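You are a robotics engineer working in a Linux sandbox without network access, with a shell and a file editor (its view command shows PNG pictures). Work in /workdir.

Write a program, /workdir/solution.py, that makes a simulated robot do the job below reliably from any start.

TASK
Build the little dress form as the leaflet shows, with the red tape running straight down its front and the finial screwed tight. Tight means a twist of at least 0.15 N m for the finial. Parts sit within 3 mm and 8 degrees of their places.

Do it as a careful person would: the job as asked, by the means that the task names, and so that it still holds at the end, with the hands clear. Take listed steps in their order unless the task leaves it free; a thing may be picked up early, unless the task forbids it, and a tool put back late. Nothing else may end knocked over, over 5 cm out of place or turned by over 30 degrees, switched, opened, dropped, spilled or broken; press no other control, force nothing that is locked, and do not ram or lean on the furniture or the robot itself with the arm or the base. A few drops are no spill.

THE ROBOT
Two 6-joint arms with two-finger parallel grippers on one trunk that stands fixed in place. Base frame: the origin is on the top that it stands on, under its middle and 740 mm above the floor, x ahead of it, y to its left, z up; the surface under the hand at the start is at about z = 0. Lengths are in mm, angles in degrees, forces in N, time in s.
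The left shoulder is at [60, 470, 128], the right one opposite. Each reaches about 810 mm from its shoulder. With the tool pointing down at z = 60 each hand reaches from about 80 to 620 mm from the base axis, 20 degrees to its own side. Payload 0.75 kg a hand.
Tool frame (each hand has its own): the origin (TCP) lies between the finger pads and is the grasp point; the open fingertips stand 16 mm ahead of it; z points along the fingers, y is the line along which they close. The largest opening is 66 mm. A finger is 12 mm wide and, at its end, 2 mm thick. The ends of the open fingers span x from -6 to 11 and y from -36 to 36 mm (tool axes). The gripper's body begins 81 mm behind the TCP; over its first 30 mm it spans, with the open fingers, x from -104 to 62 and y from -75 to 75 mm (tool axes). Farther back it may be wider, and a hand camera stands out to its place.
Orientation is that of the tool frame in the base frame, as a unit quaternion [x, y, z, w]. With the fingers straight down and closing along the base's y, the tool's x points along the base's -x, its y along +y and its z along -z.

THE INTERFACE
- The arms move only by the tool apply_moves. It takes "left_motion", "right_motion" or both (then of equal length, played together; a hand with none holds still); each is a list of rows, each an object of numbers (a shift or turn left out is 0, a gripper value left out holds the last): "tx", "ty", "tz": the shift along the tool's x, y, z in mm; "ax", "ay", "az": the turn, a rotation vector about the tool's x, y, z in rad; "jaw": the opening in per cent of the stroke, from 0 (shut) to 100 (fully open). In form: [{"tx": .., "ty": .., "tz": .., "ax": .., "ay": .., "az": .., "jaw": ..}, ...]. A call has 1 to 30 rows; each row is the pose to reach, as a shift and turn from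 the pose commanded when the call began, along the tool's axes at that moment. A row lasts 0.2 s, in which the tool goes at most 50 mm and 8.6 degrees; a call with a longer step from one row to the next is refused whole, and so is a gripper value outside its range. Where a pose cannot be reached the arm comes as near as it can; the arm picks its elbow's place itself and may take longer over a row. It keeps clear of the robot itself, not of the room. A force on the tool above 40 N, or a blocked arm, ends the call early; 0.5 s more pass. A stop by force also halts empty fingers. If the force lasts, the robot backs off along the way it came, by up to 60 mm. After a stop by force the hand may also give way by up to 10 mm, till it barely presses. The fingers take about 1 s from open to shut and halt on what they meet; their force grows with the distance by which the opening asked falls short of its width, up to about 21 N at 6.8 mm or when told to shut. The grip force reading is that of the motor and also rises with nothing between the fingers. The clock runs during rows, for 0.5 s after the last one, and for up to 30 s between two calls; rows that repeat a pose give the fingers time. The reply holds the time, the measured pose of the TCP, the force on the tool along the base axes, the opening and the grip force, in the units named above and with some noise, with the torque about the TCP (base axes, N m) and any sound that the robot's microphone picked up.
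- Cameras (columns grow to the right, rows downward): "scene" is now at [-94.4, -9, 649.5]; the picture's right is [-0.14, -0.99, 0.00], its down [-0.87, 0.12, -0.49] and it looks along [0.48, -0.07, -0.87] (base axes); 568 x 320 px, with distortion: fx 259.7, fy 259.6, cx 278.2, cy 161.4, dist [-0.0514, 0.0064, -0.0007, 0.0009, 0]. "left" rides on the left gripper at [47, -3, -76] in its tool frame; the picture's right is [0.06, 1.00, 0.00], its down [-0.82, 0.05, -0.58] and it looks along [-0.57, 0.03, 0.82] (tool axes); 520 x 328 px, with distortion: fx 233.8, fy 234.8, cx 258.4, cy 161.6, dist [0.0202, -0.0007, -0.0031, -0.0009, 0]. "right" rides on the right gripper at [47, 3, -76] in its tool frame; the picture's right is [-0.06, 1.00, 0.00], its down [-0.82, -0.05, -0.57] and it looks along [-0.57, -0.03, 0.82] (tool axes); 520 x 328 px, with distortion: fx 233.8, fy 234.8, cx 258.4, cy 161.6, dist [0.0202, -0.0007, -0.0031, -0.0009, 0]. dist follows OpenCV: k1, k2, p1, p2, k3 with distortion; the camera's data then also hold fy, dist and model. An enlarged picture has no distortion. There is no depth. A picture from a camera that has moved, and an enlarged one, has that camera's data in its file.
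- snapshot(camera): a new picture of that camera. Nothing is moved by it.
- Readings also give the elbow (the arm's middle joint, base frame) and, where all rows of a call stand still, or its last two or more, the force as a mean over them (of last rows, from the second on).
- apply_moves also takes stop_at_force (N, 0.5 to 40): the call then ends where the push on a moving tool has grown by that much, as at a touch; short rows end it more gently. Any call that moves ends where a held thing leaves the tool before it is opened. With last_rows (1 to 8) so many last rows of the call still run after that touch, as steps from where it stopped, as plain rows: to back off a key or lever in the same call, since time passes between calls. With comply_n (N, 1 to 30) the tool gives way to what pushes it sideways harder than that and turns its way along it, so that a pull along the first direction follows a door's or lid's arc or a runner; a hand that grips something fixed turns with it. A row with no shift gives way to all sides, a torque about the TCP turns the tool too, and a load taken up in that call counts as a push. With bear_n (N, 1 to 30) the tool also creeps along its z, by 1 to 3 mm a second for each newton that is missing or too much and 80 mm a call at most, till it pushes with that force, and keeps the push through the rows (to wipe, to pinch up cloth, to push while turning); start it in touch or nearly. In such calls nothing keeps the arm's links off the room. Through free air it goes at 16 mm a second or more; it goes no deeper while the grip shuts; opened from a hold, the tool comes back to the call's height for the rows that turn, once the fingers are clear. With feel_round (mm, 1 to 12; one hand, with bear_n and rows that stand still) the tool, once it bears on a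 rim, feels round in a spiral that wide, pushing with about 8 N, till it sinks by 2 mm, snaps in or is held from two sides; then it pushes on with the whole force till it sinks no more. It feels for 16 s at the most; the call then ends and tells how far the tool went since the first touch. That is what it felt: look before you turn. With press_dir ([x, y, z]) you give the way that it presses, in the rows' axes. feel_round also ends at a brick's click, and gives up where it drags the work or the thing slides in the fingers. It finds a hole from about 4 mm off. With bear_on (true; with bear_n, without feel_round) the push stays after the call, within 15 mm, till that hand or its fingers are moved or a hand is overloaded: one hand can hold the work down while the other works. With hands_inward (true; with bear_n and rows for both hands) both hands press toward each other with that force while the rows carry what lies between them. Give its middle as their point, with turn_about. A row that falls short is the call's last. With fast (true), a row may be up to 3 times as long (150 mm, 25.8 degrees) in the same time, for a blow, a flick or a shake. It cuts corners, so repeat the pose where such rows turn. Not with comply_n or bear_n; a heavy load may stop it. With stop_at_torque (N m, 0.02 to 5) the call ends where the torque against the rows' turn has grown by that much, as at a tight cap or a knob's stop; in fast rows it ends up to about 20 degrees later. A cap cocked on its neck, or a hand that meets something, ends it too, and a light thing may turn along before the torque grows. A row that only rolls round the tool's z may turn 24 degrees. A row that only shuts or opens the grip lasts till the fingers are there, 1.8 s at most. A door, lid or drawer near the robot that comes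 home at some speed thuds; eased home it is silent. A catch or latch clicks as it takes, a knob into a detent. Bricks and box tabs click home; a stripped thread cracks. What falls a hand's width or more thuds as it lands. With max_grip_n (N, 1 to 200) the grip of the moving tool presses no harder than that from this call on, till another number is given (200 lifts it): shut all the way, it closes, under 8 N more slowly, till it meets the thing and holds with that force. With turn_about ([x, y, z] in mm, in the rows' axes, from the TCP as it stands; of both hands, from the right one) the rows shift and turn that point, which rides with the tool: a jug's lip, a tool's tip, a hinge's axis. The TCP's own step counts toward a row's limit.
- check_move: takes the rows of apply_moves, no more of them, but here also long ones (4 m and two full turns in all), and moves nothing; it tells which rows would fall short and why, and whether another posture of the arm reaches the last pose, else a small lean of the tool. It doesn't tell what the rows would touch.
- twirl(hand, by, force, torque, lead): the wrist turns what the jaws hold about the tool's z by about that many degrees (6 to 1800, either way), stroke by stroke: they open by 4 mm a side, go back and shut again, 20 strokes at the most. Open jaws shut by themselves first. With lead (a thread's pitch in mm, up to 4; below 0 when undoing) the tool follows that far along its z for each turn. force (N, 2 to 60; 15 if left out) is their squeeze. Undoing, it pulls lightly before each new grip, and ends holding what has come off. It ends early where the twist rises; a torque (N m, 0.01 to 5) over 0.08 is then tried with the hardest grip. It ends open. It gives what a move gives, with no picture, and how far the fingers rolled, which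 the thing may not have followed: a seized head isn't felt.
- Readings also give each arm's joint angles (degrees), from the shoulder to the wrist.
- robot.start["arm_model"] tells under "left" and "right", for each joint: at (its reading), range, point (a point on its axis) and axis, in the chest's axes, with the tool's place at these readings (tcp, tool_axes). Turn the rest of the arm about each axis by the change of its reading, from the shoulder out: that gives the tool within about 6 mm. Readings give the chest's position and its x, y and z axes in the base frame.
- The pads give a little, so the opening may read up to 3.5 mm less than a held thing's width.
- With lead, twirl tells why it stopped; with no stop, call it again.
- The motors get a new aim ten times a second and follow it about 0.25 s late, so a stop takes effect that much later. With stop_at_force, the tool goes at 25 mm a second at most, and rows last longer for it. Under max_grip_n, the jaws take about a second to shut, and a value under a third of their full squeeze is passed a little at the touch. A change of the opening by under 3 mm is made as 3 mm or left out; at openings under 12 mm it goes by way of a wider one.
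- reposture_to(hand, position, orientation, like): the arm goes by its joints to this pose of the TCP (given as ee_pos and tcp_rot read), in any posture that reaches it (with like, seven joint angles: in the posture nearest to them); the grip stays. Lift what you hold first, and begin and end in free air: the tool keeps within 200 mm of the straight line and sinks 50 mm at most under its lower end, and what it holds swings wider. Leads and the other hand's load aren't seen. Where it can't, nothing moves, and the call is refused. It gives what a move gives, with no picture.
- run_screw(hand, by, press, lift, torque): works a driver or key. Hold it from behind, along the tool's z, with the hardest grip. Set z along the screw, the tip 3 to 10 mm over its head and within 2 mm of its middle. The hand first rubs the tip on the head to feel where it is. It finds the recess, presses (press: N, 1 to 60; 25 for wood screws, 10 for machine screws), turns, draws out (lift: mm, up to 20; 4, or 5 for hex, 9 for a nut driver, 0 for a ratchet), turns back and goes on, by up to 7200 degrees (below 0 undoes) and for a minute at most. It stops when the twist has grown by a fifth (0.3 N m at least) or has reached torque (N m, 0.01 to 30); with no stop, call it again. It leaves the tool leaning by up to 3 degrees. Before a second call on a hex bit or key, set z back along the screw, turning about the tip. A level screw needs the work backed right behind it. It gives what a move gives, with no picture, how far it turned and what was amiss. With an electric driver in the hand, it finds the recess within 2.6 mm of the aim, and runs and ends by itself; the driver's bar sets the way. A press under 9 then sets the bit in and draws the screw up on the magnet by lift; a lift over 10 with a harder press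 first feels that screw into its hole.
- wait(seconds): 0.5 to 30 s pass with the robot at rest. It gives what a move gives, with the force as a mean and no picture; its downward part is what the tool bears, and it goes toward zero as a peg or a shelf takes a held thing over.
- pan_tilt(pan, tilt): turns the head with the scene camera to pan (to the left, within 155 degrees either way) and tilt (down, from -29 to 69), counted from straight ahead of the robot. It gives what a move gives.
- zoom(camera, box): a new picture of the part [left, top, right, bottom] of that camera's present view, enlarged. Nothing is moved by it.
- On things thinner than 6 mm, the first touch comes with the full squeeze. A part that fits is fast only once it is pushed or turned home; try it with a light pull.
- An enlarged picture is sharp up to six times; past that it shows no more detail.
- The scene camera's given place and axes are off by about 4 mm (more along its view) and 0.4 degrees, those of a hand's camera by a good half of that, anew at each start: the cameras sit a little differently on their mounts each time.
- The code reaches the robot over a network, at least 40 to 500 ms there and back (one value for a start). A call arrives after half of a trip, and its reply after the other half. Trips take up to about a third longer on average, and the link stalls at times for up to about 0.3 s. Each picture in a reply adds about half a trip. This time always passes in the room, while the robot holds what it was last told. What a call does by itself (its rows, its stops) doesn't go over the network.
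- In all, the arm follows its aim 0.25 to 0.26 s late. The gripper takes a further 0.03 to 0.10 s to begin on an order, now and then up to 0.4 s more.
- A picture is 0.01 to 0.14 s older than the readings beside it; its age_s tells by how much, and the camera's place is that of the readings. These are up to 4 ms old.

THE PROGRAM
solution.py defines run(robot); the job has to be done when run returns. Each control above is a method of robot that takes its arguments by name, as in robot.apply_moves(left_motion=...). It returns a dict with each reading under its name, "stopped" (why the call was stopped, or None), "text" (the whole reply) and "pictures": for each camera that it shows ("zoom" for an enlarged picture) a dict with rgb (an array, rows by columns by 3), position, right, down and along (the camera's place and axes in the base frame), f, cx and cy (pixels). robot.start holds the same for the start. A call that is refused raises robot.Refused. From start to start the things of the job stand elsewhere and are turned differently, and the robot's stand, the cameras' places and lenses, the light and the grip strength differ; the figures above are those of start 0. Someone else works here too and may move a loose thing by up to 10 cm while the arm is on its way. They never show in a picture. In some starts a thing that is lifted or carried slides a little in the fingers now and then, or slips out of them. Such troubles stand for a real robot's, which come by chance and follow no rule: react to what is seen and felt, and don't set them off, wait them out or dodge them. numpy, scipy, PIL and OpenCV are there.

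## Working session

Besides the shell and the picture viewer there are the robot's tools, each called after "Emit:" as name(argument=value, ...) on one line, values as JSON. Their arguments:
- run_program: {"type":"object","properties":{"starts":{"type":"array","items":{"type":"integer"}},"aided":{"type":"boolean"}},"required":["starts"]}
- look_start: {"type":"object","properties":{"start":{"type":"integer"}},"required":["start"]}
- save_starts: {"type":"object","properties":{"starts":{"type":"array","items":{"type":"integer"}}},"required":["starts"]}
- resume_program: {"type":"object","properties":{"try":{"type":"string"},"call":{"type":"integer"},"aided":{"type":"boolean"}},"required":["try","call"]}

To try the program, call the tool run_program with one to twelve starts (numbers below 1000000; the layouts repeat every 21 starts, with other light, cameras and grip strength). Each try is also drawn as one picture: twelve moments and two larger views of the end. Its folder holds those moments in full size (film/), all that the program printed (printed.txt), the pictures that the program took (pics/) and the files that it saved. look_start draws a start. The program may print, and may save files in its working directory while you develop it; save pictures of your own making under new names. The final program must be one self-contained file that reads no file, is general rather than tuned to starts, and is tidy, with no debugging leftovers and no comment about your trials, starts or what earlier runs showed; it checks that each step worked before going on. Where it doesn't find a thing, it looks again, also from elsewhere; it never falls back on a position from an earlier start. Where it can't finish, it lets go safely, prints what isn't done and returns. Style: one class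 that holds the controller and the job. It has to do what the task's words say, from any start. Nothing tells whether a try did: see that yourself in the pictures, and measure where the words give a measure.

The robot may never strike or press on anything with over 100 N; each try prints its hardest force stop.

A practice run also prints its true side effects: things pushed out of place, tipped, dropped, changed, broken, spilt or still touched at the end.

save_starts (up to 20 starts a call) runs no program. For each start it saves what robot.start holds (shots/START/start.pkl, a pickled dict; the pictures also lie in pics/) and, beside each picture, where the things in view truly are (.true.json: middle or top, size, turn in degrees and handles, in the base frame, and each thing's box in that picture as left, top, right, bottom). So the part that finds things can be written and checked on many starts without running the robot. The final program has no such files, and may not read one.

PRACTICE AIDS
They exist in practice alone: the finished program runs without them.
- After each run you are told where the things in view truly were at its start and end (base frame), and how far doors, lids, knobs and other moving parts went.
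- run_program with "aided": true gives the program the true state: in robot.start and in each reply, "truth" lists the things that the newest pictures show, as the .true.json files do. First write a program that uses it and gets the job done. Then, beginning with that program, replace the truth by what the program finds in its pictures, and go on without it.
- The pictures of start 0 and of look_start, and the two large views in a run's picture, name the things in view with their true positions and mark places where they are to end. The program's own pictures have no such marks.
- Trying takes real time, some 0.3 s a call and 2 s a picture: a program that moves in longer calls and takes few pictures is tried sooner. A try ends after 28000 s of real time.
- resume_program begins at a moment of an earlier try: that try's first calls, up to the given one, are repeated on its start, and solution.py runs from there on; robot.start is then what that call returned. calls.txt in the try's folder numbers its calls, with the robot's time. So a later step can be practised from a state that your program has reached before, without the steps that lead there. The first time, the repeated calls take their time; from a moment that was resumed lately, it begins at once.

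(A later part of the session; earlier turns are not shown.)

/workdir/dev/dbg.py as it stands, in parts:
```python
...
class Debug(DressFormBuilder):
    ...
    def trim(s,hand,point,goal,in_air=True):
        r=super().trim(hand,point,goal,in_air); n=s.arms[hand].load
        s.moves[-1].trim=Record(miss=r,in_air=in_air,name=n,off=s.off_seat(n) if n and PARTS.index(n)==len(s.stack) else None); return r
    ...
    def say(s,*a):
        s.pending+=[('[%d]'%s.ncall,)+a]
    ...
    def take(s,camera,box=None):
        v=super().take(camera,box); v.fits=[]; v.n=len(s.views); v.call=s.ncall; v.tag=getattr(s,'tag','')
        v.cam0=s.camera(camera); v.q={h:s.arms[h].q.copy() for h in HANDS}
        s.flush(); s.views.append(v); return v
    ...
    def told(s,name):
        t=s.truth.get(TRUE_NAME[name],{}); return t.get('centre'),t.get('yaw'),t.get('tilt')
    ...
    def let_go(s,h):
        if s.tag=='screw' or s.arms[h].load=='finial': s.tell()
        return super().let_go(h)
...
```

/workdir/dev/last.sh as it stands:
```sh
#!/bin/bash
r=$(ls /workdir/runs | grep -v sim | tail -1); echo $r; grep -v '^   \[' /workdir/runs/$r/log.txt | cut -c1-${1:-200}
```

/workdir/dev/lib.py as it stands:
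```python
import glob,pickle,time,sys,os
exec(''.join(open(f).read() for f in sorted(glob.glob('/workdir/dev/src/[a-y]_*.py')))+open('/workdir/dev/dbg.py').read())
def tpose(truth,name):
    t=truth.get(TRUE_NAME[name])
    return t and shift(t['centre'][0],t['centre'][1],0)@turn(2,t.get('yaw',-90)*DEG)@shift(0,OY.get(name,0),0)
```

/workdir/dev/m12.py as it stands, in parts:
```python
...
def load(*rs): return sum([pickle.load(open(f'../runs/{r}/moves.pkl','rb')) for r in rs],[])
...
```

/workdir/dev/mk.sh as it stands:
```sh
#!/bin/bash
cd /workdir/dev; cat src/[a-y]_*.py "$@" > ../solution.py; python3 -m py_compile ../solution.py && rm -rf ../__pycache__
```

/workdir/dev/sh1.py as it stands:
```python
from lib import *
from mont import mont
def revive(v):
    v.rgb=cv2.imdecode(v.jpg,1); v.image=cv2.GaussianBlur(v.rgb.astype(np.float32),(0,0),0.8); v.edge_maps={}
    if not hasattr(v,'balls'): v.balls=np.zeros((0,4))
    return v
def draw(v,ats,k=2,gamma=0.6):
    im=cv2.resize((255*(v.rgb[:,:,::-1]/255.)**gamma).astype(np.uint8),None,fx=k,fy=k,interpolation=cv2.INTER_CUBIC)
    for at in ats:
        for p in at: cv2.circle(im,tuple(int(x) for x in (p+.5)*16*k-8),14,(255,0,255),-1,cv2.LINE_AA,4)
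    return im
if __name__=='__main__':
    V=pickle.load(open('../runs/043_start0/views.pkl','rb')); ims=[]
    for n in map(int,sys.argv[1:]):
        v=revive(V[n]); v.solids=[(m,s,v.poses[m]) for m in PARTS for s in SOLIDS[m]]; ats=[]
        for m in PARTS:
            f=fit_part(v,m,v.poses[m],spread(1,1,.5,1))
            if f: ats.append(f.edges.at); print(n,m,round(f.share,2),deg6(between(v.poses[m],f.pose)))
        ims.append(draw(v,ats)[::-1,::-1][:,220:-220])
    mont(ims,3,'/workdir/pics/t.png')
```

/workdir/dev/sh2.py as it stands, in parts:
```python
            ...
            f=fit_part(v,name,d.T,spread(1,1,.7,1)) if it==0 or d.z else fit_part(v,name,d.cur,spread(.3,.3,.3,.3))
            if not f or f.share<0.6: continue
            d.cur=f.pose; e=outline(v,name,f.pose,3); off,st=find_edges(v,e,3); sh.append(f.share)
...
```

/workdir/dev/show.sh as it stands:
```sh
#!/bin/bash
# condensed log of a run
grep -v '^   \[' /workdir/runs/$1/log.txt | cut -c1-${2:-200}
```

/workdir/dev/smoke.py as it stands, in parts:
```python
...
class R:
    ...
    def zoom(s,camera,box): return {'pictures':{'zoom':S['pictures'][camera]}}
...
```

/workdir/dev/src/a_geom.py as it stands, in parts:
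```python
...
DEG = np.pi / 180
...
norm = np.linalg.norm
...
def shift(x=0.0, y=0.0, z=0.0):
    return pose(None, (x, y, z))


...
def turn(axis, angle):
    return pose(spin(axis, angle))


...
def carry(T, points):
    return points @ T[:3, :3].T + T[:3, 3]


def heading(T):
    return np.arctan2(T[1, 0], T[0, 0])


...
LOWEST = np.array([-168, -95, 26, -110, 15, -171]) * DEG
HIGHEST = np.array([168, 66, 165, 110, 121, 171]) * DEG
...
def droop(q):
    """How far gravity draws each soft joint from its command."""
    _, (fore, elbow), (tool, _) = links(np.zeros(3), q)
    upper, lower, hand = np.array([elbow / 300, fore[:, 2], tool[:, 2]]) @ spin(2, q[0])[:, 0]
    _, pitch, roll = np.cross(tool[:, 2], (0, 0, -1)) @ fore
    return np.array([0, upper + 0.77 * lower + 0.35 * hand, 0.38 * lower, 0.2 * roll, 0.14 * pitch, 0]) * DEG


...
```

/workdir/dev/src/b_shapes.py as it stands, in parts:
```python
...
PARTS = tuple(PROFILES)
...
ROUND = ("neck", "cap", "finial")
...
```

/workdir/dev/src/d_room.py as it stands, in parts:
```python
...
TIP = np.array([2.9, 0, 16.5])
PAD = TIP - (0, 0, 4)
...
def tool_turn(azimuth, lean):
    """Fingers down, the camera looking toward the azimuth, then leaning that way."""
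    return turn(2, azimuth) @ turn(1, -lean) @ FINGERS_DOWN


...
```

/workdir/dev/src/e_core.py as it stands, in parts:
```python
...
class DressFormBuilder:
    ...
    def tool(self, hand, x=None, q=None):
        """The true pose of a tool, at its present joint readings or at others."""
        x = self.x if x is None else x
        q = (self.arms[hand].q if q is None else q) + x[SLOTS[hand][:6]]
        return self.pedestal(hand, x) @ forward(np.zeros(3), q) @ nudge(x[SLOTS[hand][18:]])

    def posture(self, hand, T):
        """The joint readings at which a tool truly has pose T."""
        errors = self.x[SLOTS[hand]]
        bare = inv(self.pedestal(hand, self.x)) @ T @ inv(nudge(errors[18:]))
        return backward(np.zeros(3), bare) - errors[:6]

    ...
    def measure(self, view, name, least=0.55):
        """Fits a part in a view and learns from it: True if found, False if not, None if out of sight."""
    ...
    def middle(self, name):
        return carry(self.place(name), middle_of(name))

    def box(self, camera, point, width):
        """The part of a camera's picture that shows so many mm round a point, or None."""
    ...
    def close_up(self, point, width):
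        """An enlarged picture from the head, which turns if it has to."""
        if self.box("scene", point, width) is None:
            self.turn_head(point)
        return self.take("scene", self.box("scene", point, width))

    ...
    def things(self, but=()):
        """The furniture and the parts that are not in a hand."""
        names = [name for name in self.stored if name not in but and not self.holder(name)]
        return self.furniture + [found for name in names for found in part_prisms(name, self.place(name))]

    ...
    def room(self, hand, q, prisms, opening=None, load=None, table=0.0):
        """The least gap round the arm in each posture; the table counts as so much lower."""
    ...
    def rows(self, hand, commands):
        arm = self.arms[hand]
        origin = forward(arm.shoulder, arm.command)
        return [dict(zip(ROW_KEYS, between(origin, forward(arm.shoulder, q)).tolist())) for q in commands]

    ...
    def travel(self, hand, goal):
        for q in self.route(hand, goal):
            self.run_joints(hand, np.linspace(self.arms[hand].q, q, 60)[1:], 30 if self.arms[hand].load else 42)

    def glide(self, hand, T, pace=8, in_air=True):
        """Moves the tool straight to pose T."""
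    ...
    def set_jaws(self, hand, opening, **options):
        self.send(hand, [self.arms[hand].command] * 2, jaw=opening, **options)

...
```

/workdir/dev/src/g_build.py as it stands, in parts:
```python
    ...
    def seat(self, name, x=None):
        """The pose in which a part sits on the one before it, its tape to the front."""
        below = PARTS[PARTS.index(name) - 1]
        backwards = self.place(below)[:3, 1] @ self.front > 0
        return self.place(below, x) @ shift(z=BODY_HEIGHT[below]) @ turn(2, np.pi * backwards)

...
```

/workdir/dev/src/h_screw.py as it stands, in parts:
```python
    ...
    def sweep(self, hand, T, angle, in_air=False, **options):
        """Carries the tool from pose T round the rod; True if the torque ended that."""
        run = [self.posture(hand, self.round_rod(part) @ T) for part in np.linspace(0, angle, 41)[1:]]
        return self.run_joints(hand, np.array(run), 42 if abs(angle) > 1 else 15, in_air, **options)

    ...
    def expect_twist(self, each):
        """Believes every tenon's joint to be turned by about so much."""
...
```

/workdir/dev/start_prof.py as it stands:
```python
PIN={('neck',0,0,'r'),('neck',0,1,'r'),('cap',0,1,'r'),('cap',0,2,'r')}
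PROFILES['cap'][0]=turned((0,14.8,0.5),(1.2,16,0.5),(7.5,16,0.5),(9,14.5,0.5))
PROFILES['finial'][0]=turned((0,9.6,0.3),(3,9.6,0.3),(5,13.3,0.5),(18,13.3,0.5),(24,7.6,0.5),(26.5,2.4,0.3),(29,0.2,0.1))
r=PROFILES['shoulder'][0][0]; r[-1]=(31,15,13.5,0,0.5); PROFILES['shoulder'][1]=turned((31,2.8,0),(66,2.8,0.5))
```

```bash
cd /workdir/dev; sed -i 's/            if not f or f.share<0.6: continue/            v.edge_maps={}\n            if not f or f.share<0.6: continue/' sh2.py
export OMP_NUM_THREADS=1; (python3 -u sh2.py neck cap finial column foot > o1.txt 2>&1; echo rc $?) & (python3 -u sh2.py shoulder hem hip waist bust > o2.txt 2>&1; echo rc $?); wait; cat o1.txt o2.txt
```

```text
rc 0
rc 0
neck 112 share 0.863 res [0.12 0.25 0.45]
neck 112 share 0.863 res [0.12 0.24 0.43]
    [(0.0, 13.0, 1.25), (18.0, 13.0, 0.46)] 2.0
    [(18.0, 3.6, 0.0), (18.05, 3.6, 0.0)] 2.0
cap 90 share 0.836 res [0.14 0.26 0.47]
cap 90 share 0.838 res [0.11 0.22 0.44]
    [(0.0, 14.18, 1.26), (1.46, 16.0, 1.52), (7.84, 16.0, 0.9), (9.0, 14.89, 0.03)] 2.0
    [(9.0, 3.7, 0.0), (9.05, 3.7, 0.0)] 2.0
finial 51 share 0.878 res [0.1  0.21 0.46]
finial 51 share 0.855 res [0.09 0.19 0.45]
    [(0.0, 9.99, 0.38), (3.21, 9.94, 0.42), (5.02, 13.37, 0.42), (17.88, 13.31, 0.08), (23.77, 8.16, 0.76), (26.17, 2.76, 0.46), (29.0, -0.01, 0.1)] 2.0
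column 49 share 0.906 res [0.09 0.22 0.41]
column 49 share 0.917 res [0.08 0.19 0.37]
    [(0.0, 16.91, 0.69), (13.56, 17.07, 1.27), (16.93, 11.33, 0.91), (25.74, 13.49, 3.36), (39.06, 9.81, 0.5), (42.55, 15.77, 0.56), (52.0, 15.97, 0.82)] 2.0
    [(52.0, 9.89, 5.96, 0.0, 0.0), (63.0, 9.99, 6.12, 0.0, 1.56)] 11.97
foot 62 share 0.836 res [0.13 0.28 0.4 ]
foot 62 share 0.731 res [0.07 0.13 0.22]
    [(0.9, 61.32, 1.45), (9.4, 62.02, 1.17), (11.59, 57.1, 0.48), (15.18, 54.24, 0.82), (18.74, 25.59, 0.51), (22.0, 23.66, 0.95)] 2.0
    [(22.0, 9.89, 5.78, 0.0, 0.0), (33.0, 9.99, 6.15, 0.0, 1.37)] 9.54
shoulder 144 share 0.867 res [0.16 0.31 0.47]
shoulder 144 share 0.910 res [0.08 0.17 0.37]
    [(0.0, 38.69, 23.6, -0.77, 0.88), (6.21, 41.18, 22.76, -0.21, 4.0), (13.3, 44.56, 20.74, 0.12, 4.0), (17.91, 44.99, 19.25, 0.29, 4.0), (19.68, 43.11, 18.67, 0.48, 4.0), (23.44, 38.14, 17.07, 0.57, 4.0), (26.23, 31.89, 16.11, 0.6, 4.0), (29.14, 23.33, 15.02, 0.29, 4.0), (31.0, 15.72, 14.23, 0.2, 0.69)] 2.28
    [(31.0, 2.45, 0.0), (66.0, 2.73, 0.79)] 2.0
hem 136 share 0.920 res [0.08 0.18 0.34]
hem 136 share 0.942 res [0.07 0.14 0.28]
    [(0.0, 43.98, 28.98, 0.0, 2.12), (16.0, 43.92, 29.07, 0.0, 1.97)] 2.0
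    [(16.0, 9.93, 6.08, 0.0, 0.0), (27.0, 10.2, 5.99, 0.0, 1.56)] 9.54
hip 85 share 0.923 res [0.13 0.25 0.4 ]
hip 85 share 0.944 res [0.07 0.15 0.31]
    [(0.0, 41.43, 26.5, 1.12, 2.07), (9.6, 41.92, 27.01, 1.16, 5.0), (19.2, 42.11, 27.18, 1.4, 5.0), (28.8, 40.9, 26.7, 1.19, 5.0), (38.4, 37.95, 25.13, 0.88, 5.0), (48.0, 35.34, 23.34, 0.33, 0.65)] 2.32
    [(48.0, 9.83, 6.1, 0.0, 0.0), (59.0, 9.73, 5.67, 0.0, 1.27)] 12.15
waist 79 share 0.845 res [0.15 0.27 0.43]
waist 79 share 0.851 res [0.09 0.21 0.4 ]
    [(0.0, 35.51, 23.5, 0.37, 1.27), (8.0, 32.77, 22.1, 0.2, 4.0), (16.0, 29.95, 20.59, -0.26, 4.0), (24.0, 28.51, 21.13, -0.53, 4.0), (32.0, 29.7, 20.74, -0.39, 4.0), (40.0, 31.85, 21.63, -0.68, 0.44)] 2.3
    [(40.0, 9.91, 5.92, 0.0, 0.0), (51.0, 9.77, 5.88, 0.0, 1.19)] 10.85
bust 89 share 0.856 res [0.12 0.28 0.46]
bust 89 share 0.876 res [0.1  0.23 0.42]
    [(0.0, 31.79, 21.82, -0.6, 0.88), (7.6, 33.37, 23.06, -1.33, 4.0), (15.2, 34.33, 25.31, -2.02, 4.0), (22.8, 35.98, 25.71, -2.57, 4.0), (30.4, 37.21, 25.11, -1.67, 4.0), (38.0, 38.97, 23.61, -0.63, 0.74)] 2.28
    [(38.0, 9.94, 6.02, 0.0, 0.0), (49.0, 10.18, 5.84, 0.0, 2.05)] 13.91
```

```bash
cd /workdir/dev; cat e13.py e14.py e15.py | cut -c1-220; for s in 0 3; do ./show.sh 042_start$s 200 | grep -E -A1 'wrench|plan|END' | grep -v '^--' | sed 's/  */ /g'; done
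```

```text
def tell(s):
    s.take('scene'); s.say(' '.join('%s%s%s'%(n[:3],s.told(n)[0],s.told(n)[1]) for n in ('foot','hip','shoulder','finial')), {k:v for k,v in s.truth.get('finial',{}).items() if k not in('centre','box','name')})
def work(s):
    h='right'; a=s.arms[h]; name='finial'; axis=shift(*s.seat(name)[:3,3])
    def helix(by,drop,**o):
        T=s.tool(h); T=shift(*(axis[:3,3]-carry(T,P))*[1,1,0])@T
        run=[s.posture(h,axis@turn(2,-u*by*DEG)@shift(z=-drop*u)@inv(axis)@T) for u in np.linspace(0,1,41)[1:]]
        s.run_joints(h,np.array(run),35,False)
    P=s.grip_pose(name)[:3,3]
    for stroke in range(8):
        while a.q[5]<125*DEG:
            helix(40,0.8); s.say(round(a.q[5]/DEG),(carry(s.tool(h),P)-axis[:3,3]).round(1),s.reply[h+'_force'],s.reply[h+'_moment'],a.opening)
            if abs(s.reply[h+'_moment'][2])>0.13: tell(s); return
        tell(s); s.relax(h); s.set_jaws(h,a.opening+5); s.set_jaws(h,a.opening+8); tell(s); s.close_up(axis[:3,3],80); s.save()
        helix(-(a.q[5]/DEG+155),0); s.set_jaws(h,0); tell(s)
def tell(s):
    s.take('scene'); s.say(' '.join('%s%s'%(n[:3],s.told(n)[1]) for n in PARTS),s.told('shoulder')[0],s.told('finial')[0],s.truth['finial']['foot_top_z'])
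def work(s):
    h='right'; a=s.arms[h]; name='finial'; axis=shift(*s.seat(name)[:3,3])
    tw=lambda:round(float(-np.dot(s.reply[h+'_moment'],s.tool(h)[:3,2])),3)
    def helix(by,air=False,pace=35,**o):
        T=s.tool(h); T=shift(*(axis[:3,3]+[0,0,9]-carry(T,TIP)))@T
        run=[s.posture(h,axis@turn(2,-u*by*DEG)@inv(axis)@T) for u in np.linspace(0,1,41)[1:]]
        return s.run_joints(h,np.array(run),pace,air,**o)
    s.glide(h,shift(z=8)@s.tool(h)); helix(-(a.q[5]/DEG+155),True)
    for stroke in range(4):
        s.trim(h,TIP,axis[:3,3]+[0,0,9]); s.set_jaws(h,0)
        r=helix(150-a.q[5]/DEG,stop_at_torque=0.08); s.say(round(a.q[5]/DEG),tw(),s.reply[h+'_grasp_force']); tell(s)
        if r: break
        s.relax(h); s.set_jaws(h,a.opening+5); s.set_jaws(h,a.opening+12); helix(-(a.q[5]/DEG+155),True)
    s.save()
    for k in range(25):
        s.send(h,[a.command+[0,0,0,0,0,1.5*DEG]]*3); s.say(round(a.q[5]/DEG,1),round((a.command-a.q)[5]/DEG,2),tw())
        if k%3==2: tell(s)
        if tw()>0.4: break
    s.say(s.reply['text'])
    for k in range(10):
        s.send(h,[a.command-[0,0,0,0,0,3*DEG]]*2); s.say(round(a.q[5]/DEG,1),round((a.command-a.q)[5]/DEG,2),tw()); tell(s)
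def tell(s):
    s.take('scene'); s.say(' '.join('%s%s'%(n[:3],s.told(n)[1]) for n in PARTS[:7]),s.told('shoulder')[0],s.told('finial')[0],'REL',s.told('finial')[1]-s.told('shoulder')[1])
def work(s):
    h='right'; a=s.arms[h]; name='finial'; axis=shift(*s.seat(name)[:3,3]); a.command=a.command-0.78*droop(a.q)
    tw=lambda:float(-np.dot(s.reply[h+'_moment'],s.tool(h)[:3,2]))
    PAD=TIP-[0,0,4]
    at=lambda az,z,lean:axis@shift(z=z+4)@tool_turn(az*DEG,lean*DEG)@shift(*-PAD)
    def orbit(A,B,air,pace=35,**o):
        return s.run_joints(h,np.array([s.posture(h,at(*p)) for p in np.linspace(A,B,31)[1:]]),pace,air,**o)
    az=heading(s.tool(h)@FINGERS_DOWN)/DEG; now=np.array([az,9,0.]); s.say(az)
    for z,lean in ((9,0),(3,0),(5,25),(9,0),(3,0)):
        s.relax(h); s.let_go(h); to=np.array([100.,z,lean]); orbit(now,to+[0,4,0],True); now=to
        s.loosen(SLOTS[name],spread(1,3,1,1)); s.track(s.take(h),name,LOOSE); axis[:2,3]=s.middle(name)[:2]
        for r in (2.5,1.2,0): s.trim(h,PAD,axis[:3,3]+[0,0,z+4+r])
        s.set_jaws(h,0); s.attach(name,h); s.say('---',z,lean,a.opening,s.reply[h+'_grasp_force'])
        for k in range(18):
            to=now-[10 if k==0 else 2.2,0,0]; orbit(now,to,False,12); now=to; L=[tw()]
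            s.read(s.robot.wait(seconds=0.5)); L.append(tw())
            s.loosen(SLOTS[name],spread(1,1,1,1)); s.track(s.take(h),name,LOOSE); off=carry(s.grip_pose(name),np.array([0,0,13.]))-PAD
            s.say(round(heading(s.tool(h)@FINGERS_DOWN)/DEG,1),np.array(L),a.opening,off.round(1),(carry(s.tool(h),PAD)-axis[:3,3]-[0,0,z+4]).round(1),s.told('shoulder')[1],s.told('finial')[:2])
            if abs(off[0])>3.5: break
        tell(s); to=now+[20,0,0]; orbit(now,to,False,15); now=to
[496] plan left 29.999999999999996 -355.0 155.0
[511] pinch [-0.4 -0.5 -0.5] 25.7 21.0
[670] wrench [0. 0.13 0.14 0.15 0.14 0.11 0.01] 25.4
[671] foo-90.0 col87.0 hem84.0 hip-99.0 wai-102.0 bus-105.0 sho-108.0 [181.0, 3.0, 249.0] ([182.0, 3.0, 289.0], -164.0, 1)
[712] wrench [0. 0.08 0.11 0.1 0.14 0.15 0.06] 25.7
[713] foo-90.0 col87.0 hem83.0 hip-100.0 wai-103.0 bus-107.0 sho-110.0 [182.0, 1.0, 249.0] ([183.0, 1.0, 289.0], -169.0, 1)
[759] wrench [0. 0.06 0.08 0.1 0.14 0.15 0.1 0.04] 25.7
[760] foo-90.0 col87.0 hem83.0 hip-100.0 wai-103.0 bus-107.0 sho-110.0 [181.0, 2.0, 249.0] ([182.0, 2.0, 289.0], -170.0, 1)
[809] wrench [0. 0.07 0.09 0.13 0.13 0.14 0.16 0.12 0.02] 25.4
[810] foo-90.0 col87.0 hem84.0 hip-98.0 wai-101.0 bus-104.0 sho-107.0 [181.0, 4.0, 251.0] ([182.0, 5.0, 290.0], -170.0, 1)
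[860] wrench [0. 0.04 0.07 0.07 0.1 0.11 0.18 0.13 0.1 ] 25.7
[861] foo-90.0 col86.0 hem83.0 hip-101.0 wai-105.0 bus-109.0 sho-112.0 [182.0, 4.0, 250.0] ([183.0, 5.0, 289.0], -177.0, 1)
[882] END 0.17560635638079983 [np.float64(-0.1), np.float64(2.1), np.float64(-0.4), np.float64(0.0), np.float64(-2.0), np.float64(-1.6)] [-90.0, 92.0, 92.0, -90.0, -92.0, -94.0, -92.0]
[882] column [-0. -4.8 -1.1 1.8 -0.3 -0.1]
[529] plan right 10.0 -205.0 170.0
[545] pinch [-0.3 0.2 -0.3] 25.5 21.5
[712] wrench [0. 0.07 0.06 0.09 0.07 0.12 0.17 0.17 0.18 0.12 0.06] 25.5
[713] foo-90.0 col-93.0 hem84.0 hip-99.0 wai-102.0 bus-105.0 sho-108.0 [178.0, -52.0, 253.0] ([178.0, -53.0, 293.0], 78.0, 2)
[772] wrench [0. 0.09 0.11 0.07 0.07 0.09 0.11 0.14 0.17 0.17 0.09] 25.2
[773] foo-90.0 col-93.0 hem83.0 hip-100.0 wai-103.0 bus-106.0 sho-109.0 [177.0, -52.0, 253.0] ([177.0, -53.0, 292.0], 75.0, 1)
[839] wrench [0. 0.06 0.09 0.07 0.06 0.07 0.11 0.13 0.16 0.18 0.17 0.08] 25.2
[840] foo-90.0 col-93.0 hem83.0 hip-100.0 wai-103.0 bus-106.0 sho-109.0 [179.0, -52.0, 253.0] ([179.0, -53.0, 292.0], 73.0, 2)
[861] END 0.17950200697510227 [np.float64(-0.0), np.float64(3.8), np.float64(2.2), np.float64(-0.0), np.float64(-0.7), np.float64(1.2)] [-90.0, -88.0, 95.0, -87.0, -90.0, -89.0, -89.0]
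[861] column [-0.2 -0.4 0. -0.2 -0.2 -0. ]
```

```bash
cd /workdir/dev; ./show.sh 041_start3 140 | sed 's/  */ /g' | awk '{ if ($2=="---") printf "\n%s\n",$0; else if ($3 ~ /^\[/) printf "%s%s%s:%s ", $3,$4,($3=="["?$5:""),($3=="["?$6:$5); else print "\n"$0}' | head -40; grep -n -i -E 'finger|pad' /workdir/start0/*.txt /workdir/*.md 2>/dev/null | head -3; ls /workdir /workdir/start0
```

```text
[710] 4.600047748244515

[715] TRACK finial right True [-4.8 -3.6 2.3 -3.1 -1.5 0. ] v0

[719] --- 9 0 25.2 21.9
[0.040.04]:25.2 [0.10.04]:25.2 [0.080.01]:25.2 [0.060.07]:25.2 [0.060.09]:25.2 [0.040.01]:25.2 [0.070.03]:25.2 [0.110.06]:25.2 [0.130.11]:25.2 [0.150.09]:25.2 [0.180.12]:25.2 [0.120.16]:25.2 [0.220.22]:25.2 
[759] foo-90.0 col-93.0 hem83.0 hip-101.0 wai-104.0 bus-108.0 sho-112.0 [182.0, -48.0, 249.0] [183.0, -47.0, 288.0] REL 58.0

[765] TRACK finial right False [0. 0. 0. 0. 0. 0.] v15

[769] --- 3 0 24.2 22.0
[0.040.02]:24.2 [0.020.01]:24.2 [0.040.07]:24.2 [0.070.09]:23.9 [0.130.11]:23.9 [0.030.06]:23.4 [0.10.1]:23.4 [0.080.13]:22.9 
[793] SOUND {'heard': 'thud'}

[794] STOP stopped in row 6 (right hand): the held thing left the tool; the commanded pose is now the measured one

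[794] Traceback (most recent call last):

 File "solution.py", line 1790, in run

 try: work(s)

 ~~~~^^^

 File "solution.py", line 1811, in work

 to=now-[10 if k==0 else 2.2,0,0]; orbit(now,to,False,12); now=to; L=[tw()]

 ~~~~~^^^^^^^^^^^^^^^^^

 File "solution.py", line 1803, in orbit

 return s.run_joints(h,np.array([s.posture(h,at(*p)) for p in np.linspace(A,B,31)[1:]]),pace,air,**o)

 ~~~~~~~~~~~~^^^^^^^^^^^^^^^^^^^^^^^^^^^^^^^^^^^^^^^^^^^^^^^^^^^^^^^^^^^^^^^^^^^^^^^^^^^^^^^^^

 File "solution.py", line 1737, in run_joints

 s.goal=np.array(run[-1]); return super().run_joints(hand,run,*a,**k)
/workdir:
dev
pics
runs
shots
solution.py
start0

/workdir/start0:
pics
```

```bash
cd /workdir/dev; for r in 038 039 040; do echo; echo == $r; ./show.sh ${r}_start3 260 | sed 's/  */ /g' | grep -v -E 'File|\^|return|Trace' | sed -E 's/foo.*(sho-?[0-9.]*).*(fin-?[0-9.]*).*/\1 \2/; s/foo.*(sho-?[0-9.]*).*(REL.*)/\1 \2/; s/^\[[0-9]*\] //' | tr '\n' '|' | cut -c1-2200; done
```

```text
== 038
41 [-0.8 0.5 4.9] [-2.5, -9.4, -3.8] [0.16, 0.1, 0.03] 25.2|81 [-0.5 0.1 4.9] [-0.5, -1.2, 1.0] [0.05, 0.08, 0.06] 25.2|121 [0.2 0.4 4.7] [-3.3, -11.0, -6.6] [0.23, -0.13, 0.03] 25.2|161 [-0.4 -2.7 4.4] [-0.3, 1.8, -1.4] [0.25, -0.09, 0.03] 25.2|sho fin|sho fin|sho fin|-115 [ 0.5 -0.7 3.9] [1.4, 4.3, -0.6] [0.12, -0.05, 0.05] 25.2|-75 [-0.1 -0.6 4. ] [1.5, 4.5, 0.8] [0.07, -0.01, 0.07] 25.2|-35 [-0.1 -1. 3.8] [1.3, 2.8, -0.1] [0.18, -0.03, 0.04] 25.2|5 [-0.3 0.7 3.8] [-1.7, -6.1, -0.4] [0.12, 0.09, 0.07] 25.2|44 [-1. 0.1 3.7] [-2.8, -10.9, -0.8] [0.23, -0.09, 0.02] 25.2|84 [0. 0.4 3.6] [-2.6, -11.4, -0.7] [0.24, -0.12, 0.04] 25.2|124 [0.6 0.3 3.6] [0.0, 0.2, 1.9] [-0.05, 0.06, 0.05] 25.2|164 [ 0. -0.5 3.3] [0.4, 0.3, -2.4] [0.16, -0.13, 0.02] 25.2|sho fin|sho fin|sho fin|-115 [-0.6 -1.3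 3.2] [-0.2, -2.5, -2.6] [0.22, -0.09, 0.04] 25.2|-75 [-1.4 -1.3 3. ] [1.8, 7.2, 4.1] [-0.22, 0.01, 0.05] 25.2|-35 [-0.8 0.1 3.1] [-2.8, -10.3, -6.1] [0.17, -0.02, 0.03] 25.2|4 [-1. 0.2 2.8] [-3.6, -10.9, -6.3] [0.18, -0.07, 0.04] 25.2|44 [-0.4 0.3 3. ] [-2.4, -7.3, -4.6] [0.17, -0.05, 0.07] 25.2|83 [-1.1 -1.6 1.9] [-0.2, 1.3, -2.7] [0.38, -0.11, 0.0] 25.2|123 [-0.2 -0. 1.5] [3.4, 10.6, 5.3] [0.01, -0.08, 0.07] 25.2|163 [ 0.7 -0.5 1.5] [1.3, 5.8, 1.1] [0.09, -0.08, 0.02] 25.2|sho fin|sho fin|sho fin|-114 [-0. -1.2 1.5] [3.0, 10.6, 8.0] [-0.28, -0.02, 0.01] 25.2|-74 [-0.7 -0.1 1.5] [-2.9, -10.2, 0.5] [0.15, -0.13, 0.03] 25.2|-34 [-1.2 -0.3 1.5] [-2.9, -11.1, -1.5] [0.25, 0.02, 0.05] 25.2|6 [-0.1 1.3 1.3] [0.8, 5.3, 8.4] [-0.22, 0.16, 0.01] 25.2|45 [-1.1 -0. 1. ] [-3.3, -6.9, -0.1] [0.15, 0.07, 0.07] 25.2|85 [-0.6 -0.4 0.9] [-0.5, 0.8, 0.4] [0.18, 0.07, 0.05] 25.2|125 [-0.1 0. 0.7] [2.9, 10.7, 6.2] [0.0, -0.04, 0.08] 25.2|sho fin|sho fin|sho fin|-114 [-0.2 1.1 -0.3] [-1.1, -1.9, 1.5] [0.04, -0.09, 0.07] 25.2|-74 [-0.2 0.3 -0.6] [-1.9, -10.0, -0.1] [0.2, -0.08, 0.06] 25.2|-34 [ 0.9 -1.1 -0.7] [-3.4, -10.6, -0.4] [0.19, 0.1, 0.04] 25.2|6 [ 0.2 0.5 -0.5] [-1.3, -4.9, -0.2] [0.1, -0.09, 0.03] 25.2|45 [ 0.4 -0.9 -0.8] [4.1, 11.4, 8.1] [-0.24, 0.1, 0.08] 25.2|85 [-0.4 -1.1 -1.1] [-0.7, -1.1, 0.0] [0.21, -0.04, 0.02] 25.2|125 [-0.6 0.1 -1.1] [1.0, 6.2, 2.0] [0.03, -0.02, 0.03] 25.2|sho fin

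== 039
149 0.08 22.2|sho-105.0 fin159.0|STOP stopped in row 11 (right hand): the torque grew by the amount asked; the commanded pose is now the measured one | time_s: 1061.4|left_ee_pos: [260.7, 472.7, 299.9]|left_tcp_rot: [0.004, 1.0, 0.004, -0.002]|left_force: [0.4, -0.1, 1.2]|left_moment: [-0.02, -0.05, -0.02]|left_opening: 66.0|left_grasp_force: 0.0|lef|60 0.067 21.9|sho-109.0 fin-44.0|60.0 1.04 0.142|61.5 1.03 0.15|63.0 1.12 0.201|sho-112.0 fin-47.0|64.2 1.35 0.2|65.9 1.22 0.125|67.5 1.03 0.233|sho-113.0 fin-50.0|69.0 1.06 0.225|70.1 1.52 0.23|71.6 1.44 0.194|sho-114.0 fin-53.0|73.2 1.37 0.25|74.8 1.29 0.24|76.3 1.27 0.225|sho-115.0 fin-56.0|78.0 1.09 0.22|79.2 1.36 0.222|81.1 0.96 0.151|sho-112.0 fin-53.0|82.8 0.76 0.044|84.3 0.76 0.065|85.9 0.69 0.066|sho-108.0 fin-49.0|87.2 0.87 0.123|88.8 0.79 0.135|90.4 0.71 0.095|sho-110.0 fin-51.0|91.6 0.96 0.165|93.1 0.97 0.185|94.4 1.22 0.18|sho-112.0 fin-54.0|96.0 1.03 0.187|time_s: 1092.5|left_ee_pos: [260.7, 472.7, 299.9]|left_tcp_rot: [0.004, 1.0, 0.004, -0.002]|left_force: [-0.6, 0.0, -0.1]|left_mean force: [0.3, 0.04, 0.09]|left_moment: [-0.06, 0.01, 0.02]|left_opening: 66.0|left_grasp_force: 0.1|left_joint angles: [-0.3, -28.0, 0.0, 102.8, -0.5, 105.4, -0.9]|left_elbow: [-28.0, 469.8, 421.1]|right_ee_pos: [184.6, -49.6, 301.9]|right_tcp_rot: [0.196, 0.981, -0.003, -0.012]|right_force: [-0.6, -2.6, 0.3]|right_mean force: [0.01, -2.52, 0.41]|right_moment: [-0.1, 0.06, 0.19]|right_opening: 25.5|right_grasp_force: 22.1|right_joint angles: [72.9, 20.9, 0.0, 46.8, 1.5, 112.8, 96.0]|right_elbow: [107.9, -315.0, 387.0]|right joints allow a turn about the tool's z of: [70.0, -270.0]|chest position: [0.1, -0.0, 128.1]|chest axes: [[1.0, 0.0, 0.0], [0.0, 1.0, 0.0], [0.0, 0.0, 1.0]]|head pan, tilt: [-0.1, 68.0]|93.8 0.26 0.105|sho-111.0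 fin-53.0|90.6 0.51 0.051|sho-107.0 fin-49.0|88.0 0.12 -0.035|sho-105.0 fin-47.0|84.9 0.15 0.014|sho-102.0 fin-44.0|82.2 -0.18 -0.027|sho-99.0 fin-41.0|79.2 -0.16 0.029|sho-96.0 fin-38.0|76.1 -0.01 0.044|sho-93.0 fin-35.0|73.2 -0.1 -0.028|sho-90.0 fin-32.0|70.0 0.09 -0.005|sho-87.0 fin-29.0|67.2 -0.17 -0.058|sho-84.0 fin-26.0|time 212.5994348526001|

== 040
9 15 0.16 -> 69 0.137 25.5 25.5 21.8|sho-112.0 REL 58.0|[0.148, 0.137, 0.157, 0.136]|sho-111.0 REL 57.0|9 15 0.22 -> 69 0.138 25.5 25.5 22.1|sho-111.0 REL 57.0|[0.187, 0.168, 0.177, 0.167]|sho-111.0 REL 57.0|SOUND {'heard': 'thud'}|STOP stopped in row 13 (right hand): the held thing left the tool; the commanded pose is now the measured one|9 35 0.22 -> 57 0.03 25.5 0.0 12.9|sho-148.0 REL 283.0|SOUND {'heard': 'thud, thud'}|[0.009, 0.009, -0.039, 0.018]|sho-72.0 REL -12.0|4.5 15 0.22 -> 69 0.015 0.0 0.0 17.6|sho-72.0 REL -12.0|[0.022, 0.026, 0.033, 0.004]|sho-72.0 REL -12.0|4.5 15 0.3 -> 70 0.039 0.0 0.0 16.7|sho-72.0 REL -12.0|[0.039, 0.028, -0.006, 0.044]|sho-72.0 REL -12.0|4.5 35 0.3 -> 70 0.021 0.0 0.0 17.3|sho-72.0 REL -12.0|[0.049, 0.0, 0.021, 0.032]|sho-72.0 REL -12.0|['time_s: 1274.8', 'right_ee_pos: [183.5, -47.4, 298.2]', 'right_tcp_rot: [-0.597, 0.8, 0.059, -0.007]', 'right_force: [-1.3, -2.5, -0.3]', 'right_mean force: [-1.28, -2.26, -0.29]', 'right_moment: [-0.19, 0.01, 0.02]', 'right_opening: 0.0', 'right_grasp|sho-72.0 REL -12.0|time 169.14010548591614|
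```

```bash
cd /workdir/dev; cat > m13.py <<'E'
from lib import *
run,a,b=sys.argv[1],int(sys.argv[2]),int(sys.argv[3])
S=pickle.load(open(f'../runs/{run}/states.pkl','rb')); k=max([c for c in S if c<=a],default=min(S))
s=Debug.__new__(Debug); s.__dict__.update(pickle.loads(S[k]))
name=sys.argv[4] if len(sys.argv)>4 else 'finial'
for m in pickle.load(open(f'../runs/{run}/moves.pkl','rb')):
    if a<=m.call<=b:
        o=s.seat(name)[:3,3]; T=s.tool(m.hand,q=m.q); C=s.tool(m.hand,q=m.rows[-1]+droop(m.rows[-1]))
        print(m.call,m.who[-1],m.who[-2],(carry(T,PAD)-o).round(1),'cmd',(carry(C,PAD)-o).round(1),round(heading(T@turn(2,np.pi/2))/DEG,1),m.force,m.moment)
E
python3 m13.py 042_start3 655 730 | sed 's/  */ /g'; python3 m13.py 042_start3 368 382 neck| sed 's/  */ /g'
```

```text
656 relax let_go [-1.5 -1. 13.7] cmd [-1.4 -0.9 13.9] -140.5 [1.1, 4.5, 3.0] [-0.16, 0.05, 0.11]
657 set_jaws let_go [-1.5 -1. 13.7] cmd [-1.4 -0.9 13.9] -140.3 [0.1, 1.2, 0.0] [0.07, 0.05, 0.05]
658 set_jaws let_go [-2.2 -1.4 13.7] cmd [-1.4 -0.9 13.9] -140.3 [-0.5, 0.9, 1.1] [-0.16, 0.08, 0.0]
659 run_joints run_joints [-0.3 -0.6 16.2] cmd [-1.7 -3.3 22.4] 175.1 [2.2, 4.9, 0.1] [0.13, -0.02, 0.02]
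660 trim trim [-0.3 -1.3 14.1] cmd [-0.4 -3.7 19.4] 175.2 [2.5, 10.8, 6.0] [-0.2, 0.06, 0.01]
661 set_jaws pinch [ 0.3 -1.3 13.7] cmd [ 0. -4.2 19.6] 175.1 [3.7, 10.1, 6.4] [-0.18, 0.12, 0.04]
662 run_joints run_joints [-0.6 -0.4 13.5] cmd [-1.7 -3.3 17.9] 169.5 [3.4, 9.5, 7.4] [-0.19, 0.05, 0.08]
663 wrench wrench [-0.7 -0.6 13.5] cmd [-1.7 -3.3 17.9] 166.5 [2.4, 8.9, 5.2] [-0.15, 0.07, 0.16]
668 wrench wrench [-1.1 -0.5 13.5] cmd [-1.7 -3.2 17.9] 163.5 [1.9, 4.7, 1.6] [0.01, 0.04, 0.05]
673 wrench wrench [-1.3 -0.6 13.3] cmd [-1.7 -3.2 17.9] 160.7 [1.8, 7.8, 4.5] [-0.13, 0.09, 0.12]
678 wrench wrench [-1.2 -0.6 13.3] cmd [-1.7 -3.1 17.9] 157.8 [2.3, 7.1, 3.1] [-0.12, 0.07, 0.15]
683 wrench wrench [-1.7 -0.4 13.3] cmd [-1.7 -3.1 17.9] 154.8 [1.6, 2.8, 0.0] [0.14, 0.0, 0.18]
688 wrench wrench [-2.5 -1.9 13.9] cmd [-1.7 -3. 17.9] 151.5 [1.1, 0.7, 0.6] [0.03, 0.03, 0.21]
693 wrench wrench [-2.9 -2. 14.1] cmd [-1.7 -2.8 17.9] 149.0 [-0.7, -4.8, -0.7] [0.23, 0.0, 0.24]
698 wrench wrench [-2. -2.2 14.8] cmd [-1.8 -2.7 17.9] 145.8 [-1.3, -6.6, -3.1] [0.2, -0.04, 0.25]
703 wrench wrench [-2.8 -3.1 15.9] cmd [-1.9 -2.6 17.9] 142.7 [-0.4, -3.3, -3.5] [-0.06, 0.03, 0.18]
708 wrench wrench [-2.8 -3.9 17.5] cmd [-2. -2.4 17.9] 139.4 [-2.6, -9.9, -10.6] [0.13, 0.03, 0.13]
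716 relax let_go [-2.8 -3.6 18.6] cmd [-2.5 -3.7 18.7] 139.3 [1.3, 3.5, 1.8] [-0.12, 0.11, 0.06]
717 set_jaws let_go [-2.7 -3.6 18.6] cmd [-2.5 -3.7 18.7] 139.3 [1.9, 1.9, 3.2] [-0.17, 0.08, 0.0]
718 set_jaws let_go [-2.7 -3.6 18.6] cmd [-2.5 -3.7 18.7] 139.3 [1.5, 3.5, 1.6] [-0.17, 0.08, 0.02]
719 run_joints run_joints [-0.6 -0.2 16.2] cmd [ 1.4 2.2 11. ] 175.1 [-1.6, -5.9, -2.6] [-0.1, -0.02, -0.02]
720 trim trim [ 0.4 -0.2 14.1] cmd [ 1.5 -0.1 8.8] 175.1 [0.7, 3.6, 5.0] [-0.24, -0.02, -0.02]
721 set_jaws pinch [ 0.7 -0.4 12. ] cmd [1.8 0.1 8.7] 175.2 [0.7, 0.0, 1.6] [-0.03, 0.07, 0.01]
722 run_joints run_joints [-0.8 -0.1 12.3] cmd [-1.7 -3.3 17.9] 169.4 [2.6, 6.1, 2.8] [0.08, 0.01, 0.09]
723 wrench wrench [-0.6 -0.1 12.3] cmd [-1.6 -3.3 17.9] 166.7 [2.0, 6.5, 1.7] [0.09, 0.01, 0.16]
728 wrench wrench [-0.8 -0.1 12.3] cmd [-1.6 -3.2 17.9] 163.9 [1.9, 6.7, 2.5] [0.1, -0.04, 0.13]
368 trim trim [-0.8 -0.9 47.8] cmd [ 0. -2.9 49.3] 36.9 [4.7, 8.9, 5.0] [-0.2, 0.02, 0.07]
369 trim trim [-0.4 -1. 47.8] cmd [-1.2 -3.5 49.9] 36.8 [4.9, 7.4, 4.6] [-0.04, -0.03, 0.01]
370 trim trim [-0.8 -1.4 45.5] cmd [-1.4 -3.5 48.9] 36.8 [4.6, 8.9, 5.4] [-0.17, 0.06, 0.06]
371 trim trim [-0.4 -1. 44.8] cmd [-1.7 -3.5 48.1] 36.7 [4.7, 9.6, 5.8] [-0.2, 0.05, 0.05]
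372 trim trim [-1.3 -2.3 43.8] cmd [-2.1 -3.6 47.3] 36.8 [5.5, 10.0, 6.0] [-0.2, 0.04, 0.06]
373 trim trim [-0.6 -1. 42.6] cmd [-1.3 -2.6 42.9] 36.9 [5.1, 8.0, 5.0] [-0.16, 0.09, 0.07]
374 trim trim [-0.9 -1.3 40.4] cmd [-1.1 -2.9 42.2] 36.8 [4.4, 7.6, 5.0] [-0.17, 0.06, 0.1]
375 trim trim [-0.9 -1.2 38.5] cmd [-1.1 -3. 41. ] 36.8 [5.2, 8.7, 5.3] [-0.16, 0.08, 0.09]
376 trim trim [-0.9 -1.2 38.5] cmd [-1.4 -2.8 40.8] 36.8 [5.5, 9.1, 4.7] [-0.17, 0.13, 0.04]
377 trim trim [-1.1 -1.1 35.6] cmd [-2.4 -3.3 39.9] 36.8 [6.2, 8.3, 5.4] [-0.15, 0.11, 0.09]
378 trim trim [-1.5 -1.6 33.2] cmd [-1.9 -3.3 36.5] 36.9 [5.3, 9.0, 5.0] [-0.13, 0.1, 0.07]
379 trim trim [-1.2 -1. 30. ] cmd [-1.3 -3. 32.3] 36.9 [4.8, 8.4, 6.1] [-0.09, 0.15, 0.05]
380 trim trim [-1.6 -1.1 29.1] cmd [-1. -3.1 29.3] 36.9 [4.0, 8.9, 5.9] [-0.16, 0.06, 0.04]
381 trim trim [-1.4 -0.9 28.4] cmd [-1.2 -2.7 25.1] 36.8 [3.6, 8.8, 8.4] [-0.19, 0.01, 0.07]
382 relax let_go [-1.6 -1.7 29.3] cmd [-1.4 -0.9 28.5] 37.0 [-2.4, -4.5, -5.6] [0.2, -0.09, -0.07]
```

```bash
cd /workdir/dev; cat > e18.py <<'E'
def work(s):
    h='right'; a=s.arms[h]; s.tag='t'
    tw=lambda:round(float(s.reply[h+'_moment'][2]),2)
    def sho():
        s.robot.zoom(camera='scene',box=[int(b) for b in s.box('scene',s.middle('cap'),200)]); return s.told('shoulder')[1]
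    for lean,depth,z in ((20,4,13.5),(20,8,14.5),(55,16.5,13.5),(55,10,13),(60,24,13.5)):
        P=TIP-[0,0,depth]
        at=lambda az,rise=0:shift(*s.seat('finial')[:3,3]+(0,0,z+rise))@tool_turn(az*DEG,lean*DEG)@shift(*-P)
        prisms=s.things(but=ROUND+('shoulder',))
        def merit(az):
            Q=np.array([s.posture(h,at(az+d,r)) for d in (-20,0,20) for r in (0,25)])
            return min((np.minimum(Q-LOWEST,HIGHEST-Q)/DEG).min(),s.room(h,Q,prisms,50).min())
        az=max(range(0,360,10),key=merit); s.say('---',lean,depth,z,az,merit(az)); az+=20
        s.set_jaws(h,66); s.travel(h,s.posture(h,at(az,30)))
        for rise in (10,2):
            v=s.take(h); [s.measure(v,n) for n in PARTS[:5:-1]]
            v=s.close_up(s.middle('cap'),110); [s.measure(v,n) for n in PARTS[:5:-1]]
            s.glide(h,at(az,rise),5)
        s.set_jaws(h,42)
        for _ in range(4):
            miss=s.trim(h,P,carry(at(az),P))
            if norm(miss)<1: break
        s.set_jaws(h,0); s.say(miss,a.opening,s.reply[h+'_grasp_force']); s.take(h); s.close_up(s.middle('finial'),90)
        L=[]
        if abs(a.opening-25.3)<1.5:
            s.sweep(h,at(az,-1),-15*DEG); az-=15
            for k in range(9):
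                s.sweep(h,at(az,-1),-3*DEG); az-=3; L.append((tw(),sho(),a.opening))
                if L[-1][1]<=-118 or a.opening<24.3: break
        s.say(L,s.told('finial'),s.told('finial')[1]-s.told('shoulder')[1]); s.take(h)
        s.sweep(h,at(az,-1),(-90-sho())*DEG); s.let_go(h); s.glide(h,shift(z=30)@s.tool(h),8); s.say(sho(),s.told('finial'))
        s.expect_twist(0)
E
./mk.sh dbg.py st.py e18.py
```

```text
(no output)
```

Emit:
resume_program(try="042_start0", call=882, aided=true)

```text
start 0: the program ran to its end; ended at 1517 s after 170 calls; force stops 0; side effects: none; picture: runs/044_start0/film.png
truly, at the start (base frame, mm): turned column middle [98.0, 118.0, 32.0], turned 6.0 degrees; hem plate middle [25.0, -260.0, 14.0], turned 99.0 degrees; hip section middle [240.0, 124.0, 30.0], turned 7.0 degrees; waist section middle [247.0, -175.0, 26.0], turned 16.0 degrees; bust section middle [216.0, 306.0, 25.0], turned -85.0 degrees; shoulder section middle [116.0, -304.0, 33.0], turned -76.0 degrees; neck piece middle [21.0, -84.0, 9.0], turned -30.0 degrees; neck cap middle [41.0, 171.0, 5.0], turned 60.0 degrees; finial middle [103.0, 314.0, 15.0], turned 65.0 degrees; iron foot middle [180.0, 0.0, 17.0], turned -90.0 degrees; leaflet middle [483.0, 284.0, 133.0], turned -93.0 degrees
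truly, at the end (base frame, mm): turned column middle [180.0, 0.0, 54.0], turned 91.0 degrees; hem plate middle [180.0, 1.0, 88.0], turned 92.0 degrees; hip section middle [181.0, 1.0, 120.0], turned -91.0 degrees; waist section middle [180.0, 1.0, 164.0], turned -92.0 degrees; bust section middle [176.0, 1.0, 202.0], turned -92.0 degrees; shoulder section middle [178.0, 2.0, 249.0], turned -90.0 degrees; neck piece middle [179.0, 1.0, 256.0], turned -30.0 degrees; neck cap middle [179.0, 2.0, 269.0], turned -93.0 degrees; finial middle [179.0, 2.0, 288.0], turned -157.0 degrees; iron foot middle [180.0, 0.0, 17.0], turned -90.0 degrees; leaflet middle [483.0, 284.0, 133.0], turned -93.0 degrees
```

```bash
cd /workdir/dev; ./last.sh 330
```

```text
044_start0
[882] --- 20 4 13.5 70 23.982008950298546
[894] [-0.01 -0.24 -0.31] 25.4 20.8
[915] [(0.15, -109.0, 25.4), (0.1, -110.0, 25.4), (0.09, -109.0, 25.4), (0.15, -110.0, 25.4), (0.15, -111.0, 25.4), (0.17, -113.0, 25.4), (0.23, -114.0, 25.4), (0.21, -115.0, 25.4), (0.22, -114.0, 25.7)] ([179.0, 1.0, 288.0], -179.0, 0) -65.0
[923] -89.0 ([180.0, 0.0, 288.0], -155.0, 0)
[923] --- 20 8 14.5 70 24.435154374006377
[935] [-0.18  0.26  0.31] 25.4 20.9
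[956] [(0.06, -106.0, 25.4), (0.05, -107.0, 25.4), (0.09, -108.0, 25.4), (0.15, -110.0, 25.4), (0.19, -112.0, 25.4), (0.24, -113.0, 25.4), (0.23, -114.0, 25.4), (0.28, -115.0, 25.4), (0.19, -114.0, 25.7)] ([178.0, 1.0, 288.0], 179.0, 1) 293.0
[964] -90.0 ([179.0, 1.0, 288.0], -157.0, 0)
[964] --- 55 16.5 13.5 30 30.47950170338669
[976] [-0.04 -0.09 -0.5 ] 23.9 21.0
[981] [(0.21, -104.0, 23.6)] ([176.0, 0.0, 288.0], -170.0, 1) -66.0
[989] -90.0 ([179.0, 1.0, 288.0], -156.0, 0)
[989] --- 55 10 13 30 29.518534858845765
[1000] [ 0.27 -0.55 -0.08] 25.4 20.5
[1021] [(0.22, -108.0, 25.4), (0.26, -110.0, 25.4), (0.28, -111.0, 25.4), (0.25, -109.0, 25.1), (0.27, -109.0, 25.4), (0.24, -110.0, 25.4), (0.34, -111.0, 25.4), (0.28, -112.0, 25.1), (0.38, -112.0, 25.1)] ([177.0, 2.0, 289.0], -179.0, 1) -67.0
[1029] -91.0 ([179.0, 2.0, 288.0], -158.0, 0)
[1029] --- 60 24 13.5 120 27.963637899153106
[1042] [0.13 0.49 0.43] 22.0 21.2
[1044] [] ([179.0, 2.0, 288.0], -158.0, 0) -67.0
[1052] -90.0 ([179.0, 2.0, 288.0], -157.0, 0)
[1052] time 380.6567280292511
```

```bash
cd /workdir/runs; for r in 026_start12 026_start8 042_start0 042_start1 042_start2 042_start3 016_start8; do echo "$r: $(grep -h ' tape ' $r/log.txt | grep -v 'None None' | sed -E 's/ tape//; s/None/-/g; s/(\.[0-9][0-9])[0-9]*/\1/g' | head -12 | tr '\n' ' ')"; done; grep -h -B1 -A3 'left the tool' 0[2-4]*/log.txt 016*/log.txt| grep -v '^   \[' | grep -E 'STOP|SOUND|held|at ' | cut -c1-90 | head -30
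```

```text
026_start12: [10] bust - 0.0 [16] waist 1.0 - [17] hip 1.0 - [18] shoulder 1.0 - 
026_start8: [11] bust 1.0 - [18] shoulder - 0.0 [31] hip - 0.0 [52] waist - 0.0 
042_start0: [11] waist - 0.0 [12] bust 1.0 - [18] shoulder 1.0 - [30] hip 1.0 - [258] bust 1.0 - 
042_start1: [10] bust 1.0 - [11] waist - 0.0 [17] hip 1.0 - [19] shoulder 1.0 - 
042_start2: [10] waist - 0.0 [16] shoulder - 0.0 [19] bust - 0.0 [137] hip 1.0 - 
042_start3: [14] bust 1.0 - [18] shoulder - 0.0 [35] waist 1.0 - [54] hip - 0.0 
016_start8: 
[134] SETBACK the left arm did not get through: stopped in row 9 (left hand): the held thi
[220] SETBACK the left arm did not get through: stopped in row 4 (left hand): the held thi
[121] held [ 0.3  0.6  0.5  0.6 -0.  -0.6] 10.9
[122] SETBACK the right arm did not get through: stopped in row 6 (right hand): the held t
[283] SETBACK the left arm did not get through: stopped in row 4 (left hand): the held thi
[70] SETBACK the left arm did not get through: stopped in row 5 (left hand): the held thin
[754] SOUND {'heard': 'thud'}
[755] STOP stopped in row 13 (right hand): the held thing left the tool; the commanded pos
[793] SOUND {'heard': 'thud'}
[794] STOP stopped in row 6 (right hand): the held thing left the tool; the commanded pose
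<run_path>.Setback: the right arm did not get through: stopped in row 6 (right hand): the 
[239] held [ 0.3 -0.4  0.  -0.6 -0.4 -1. ] 10.8
[240] STOP stopped in row 8 (left hand): the held thing left the tool; the commanded pose 
[240] SETBACK the left arm did not get through: stopped in row 8 (left hand): the held thi
```

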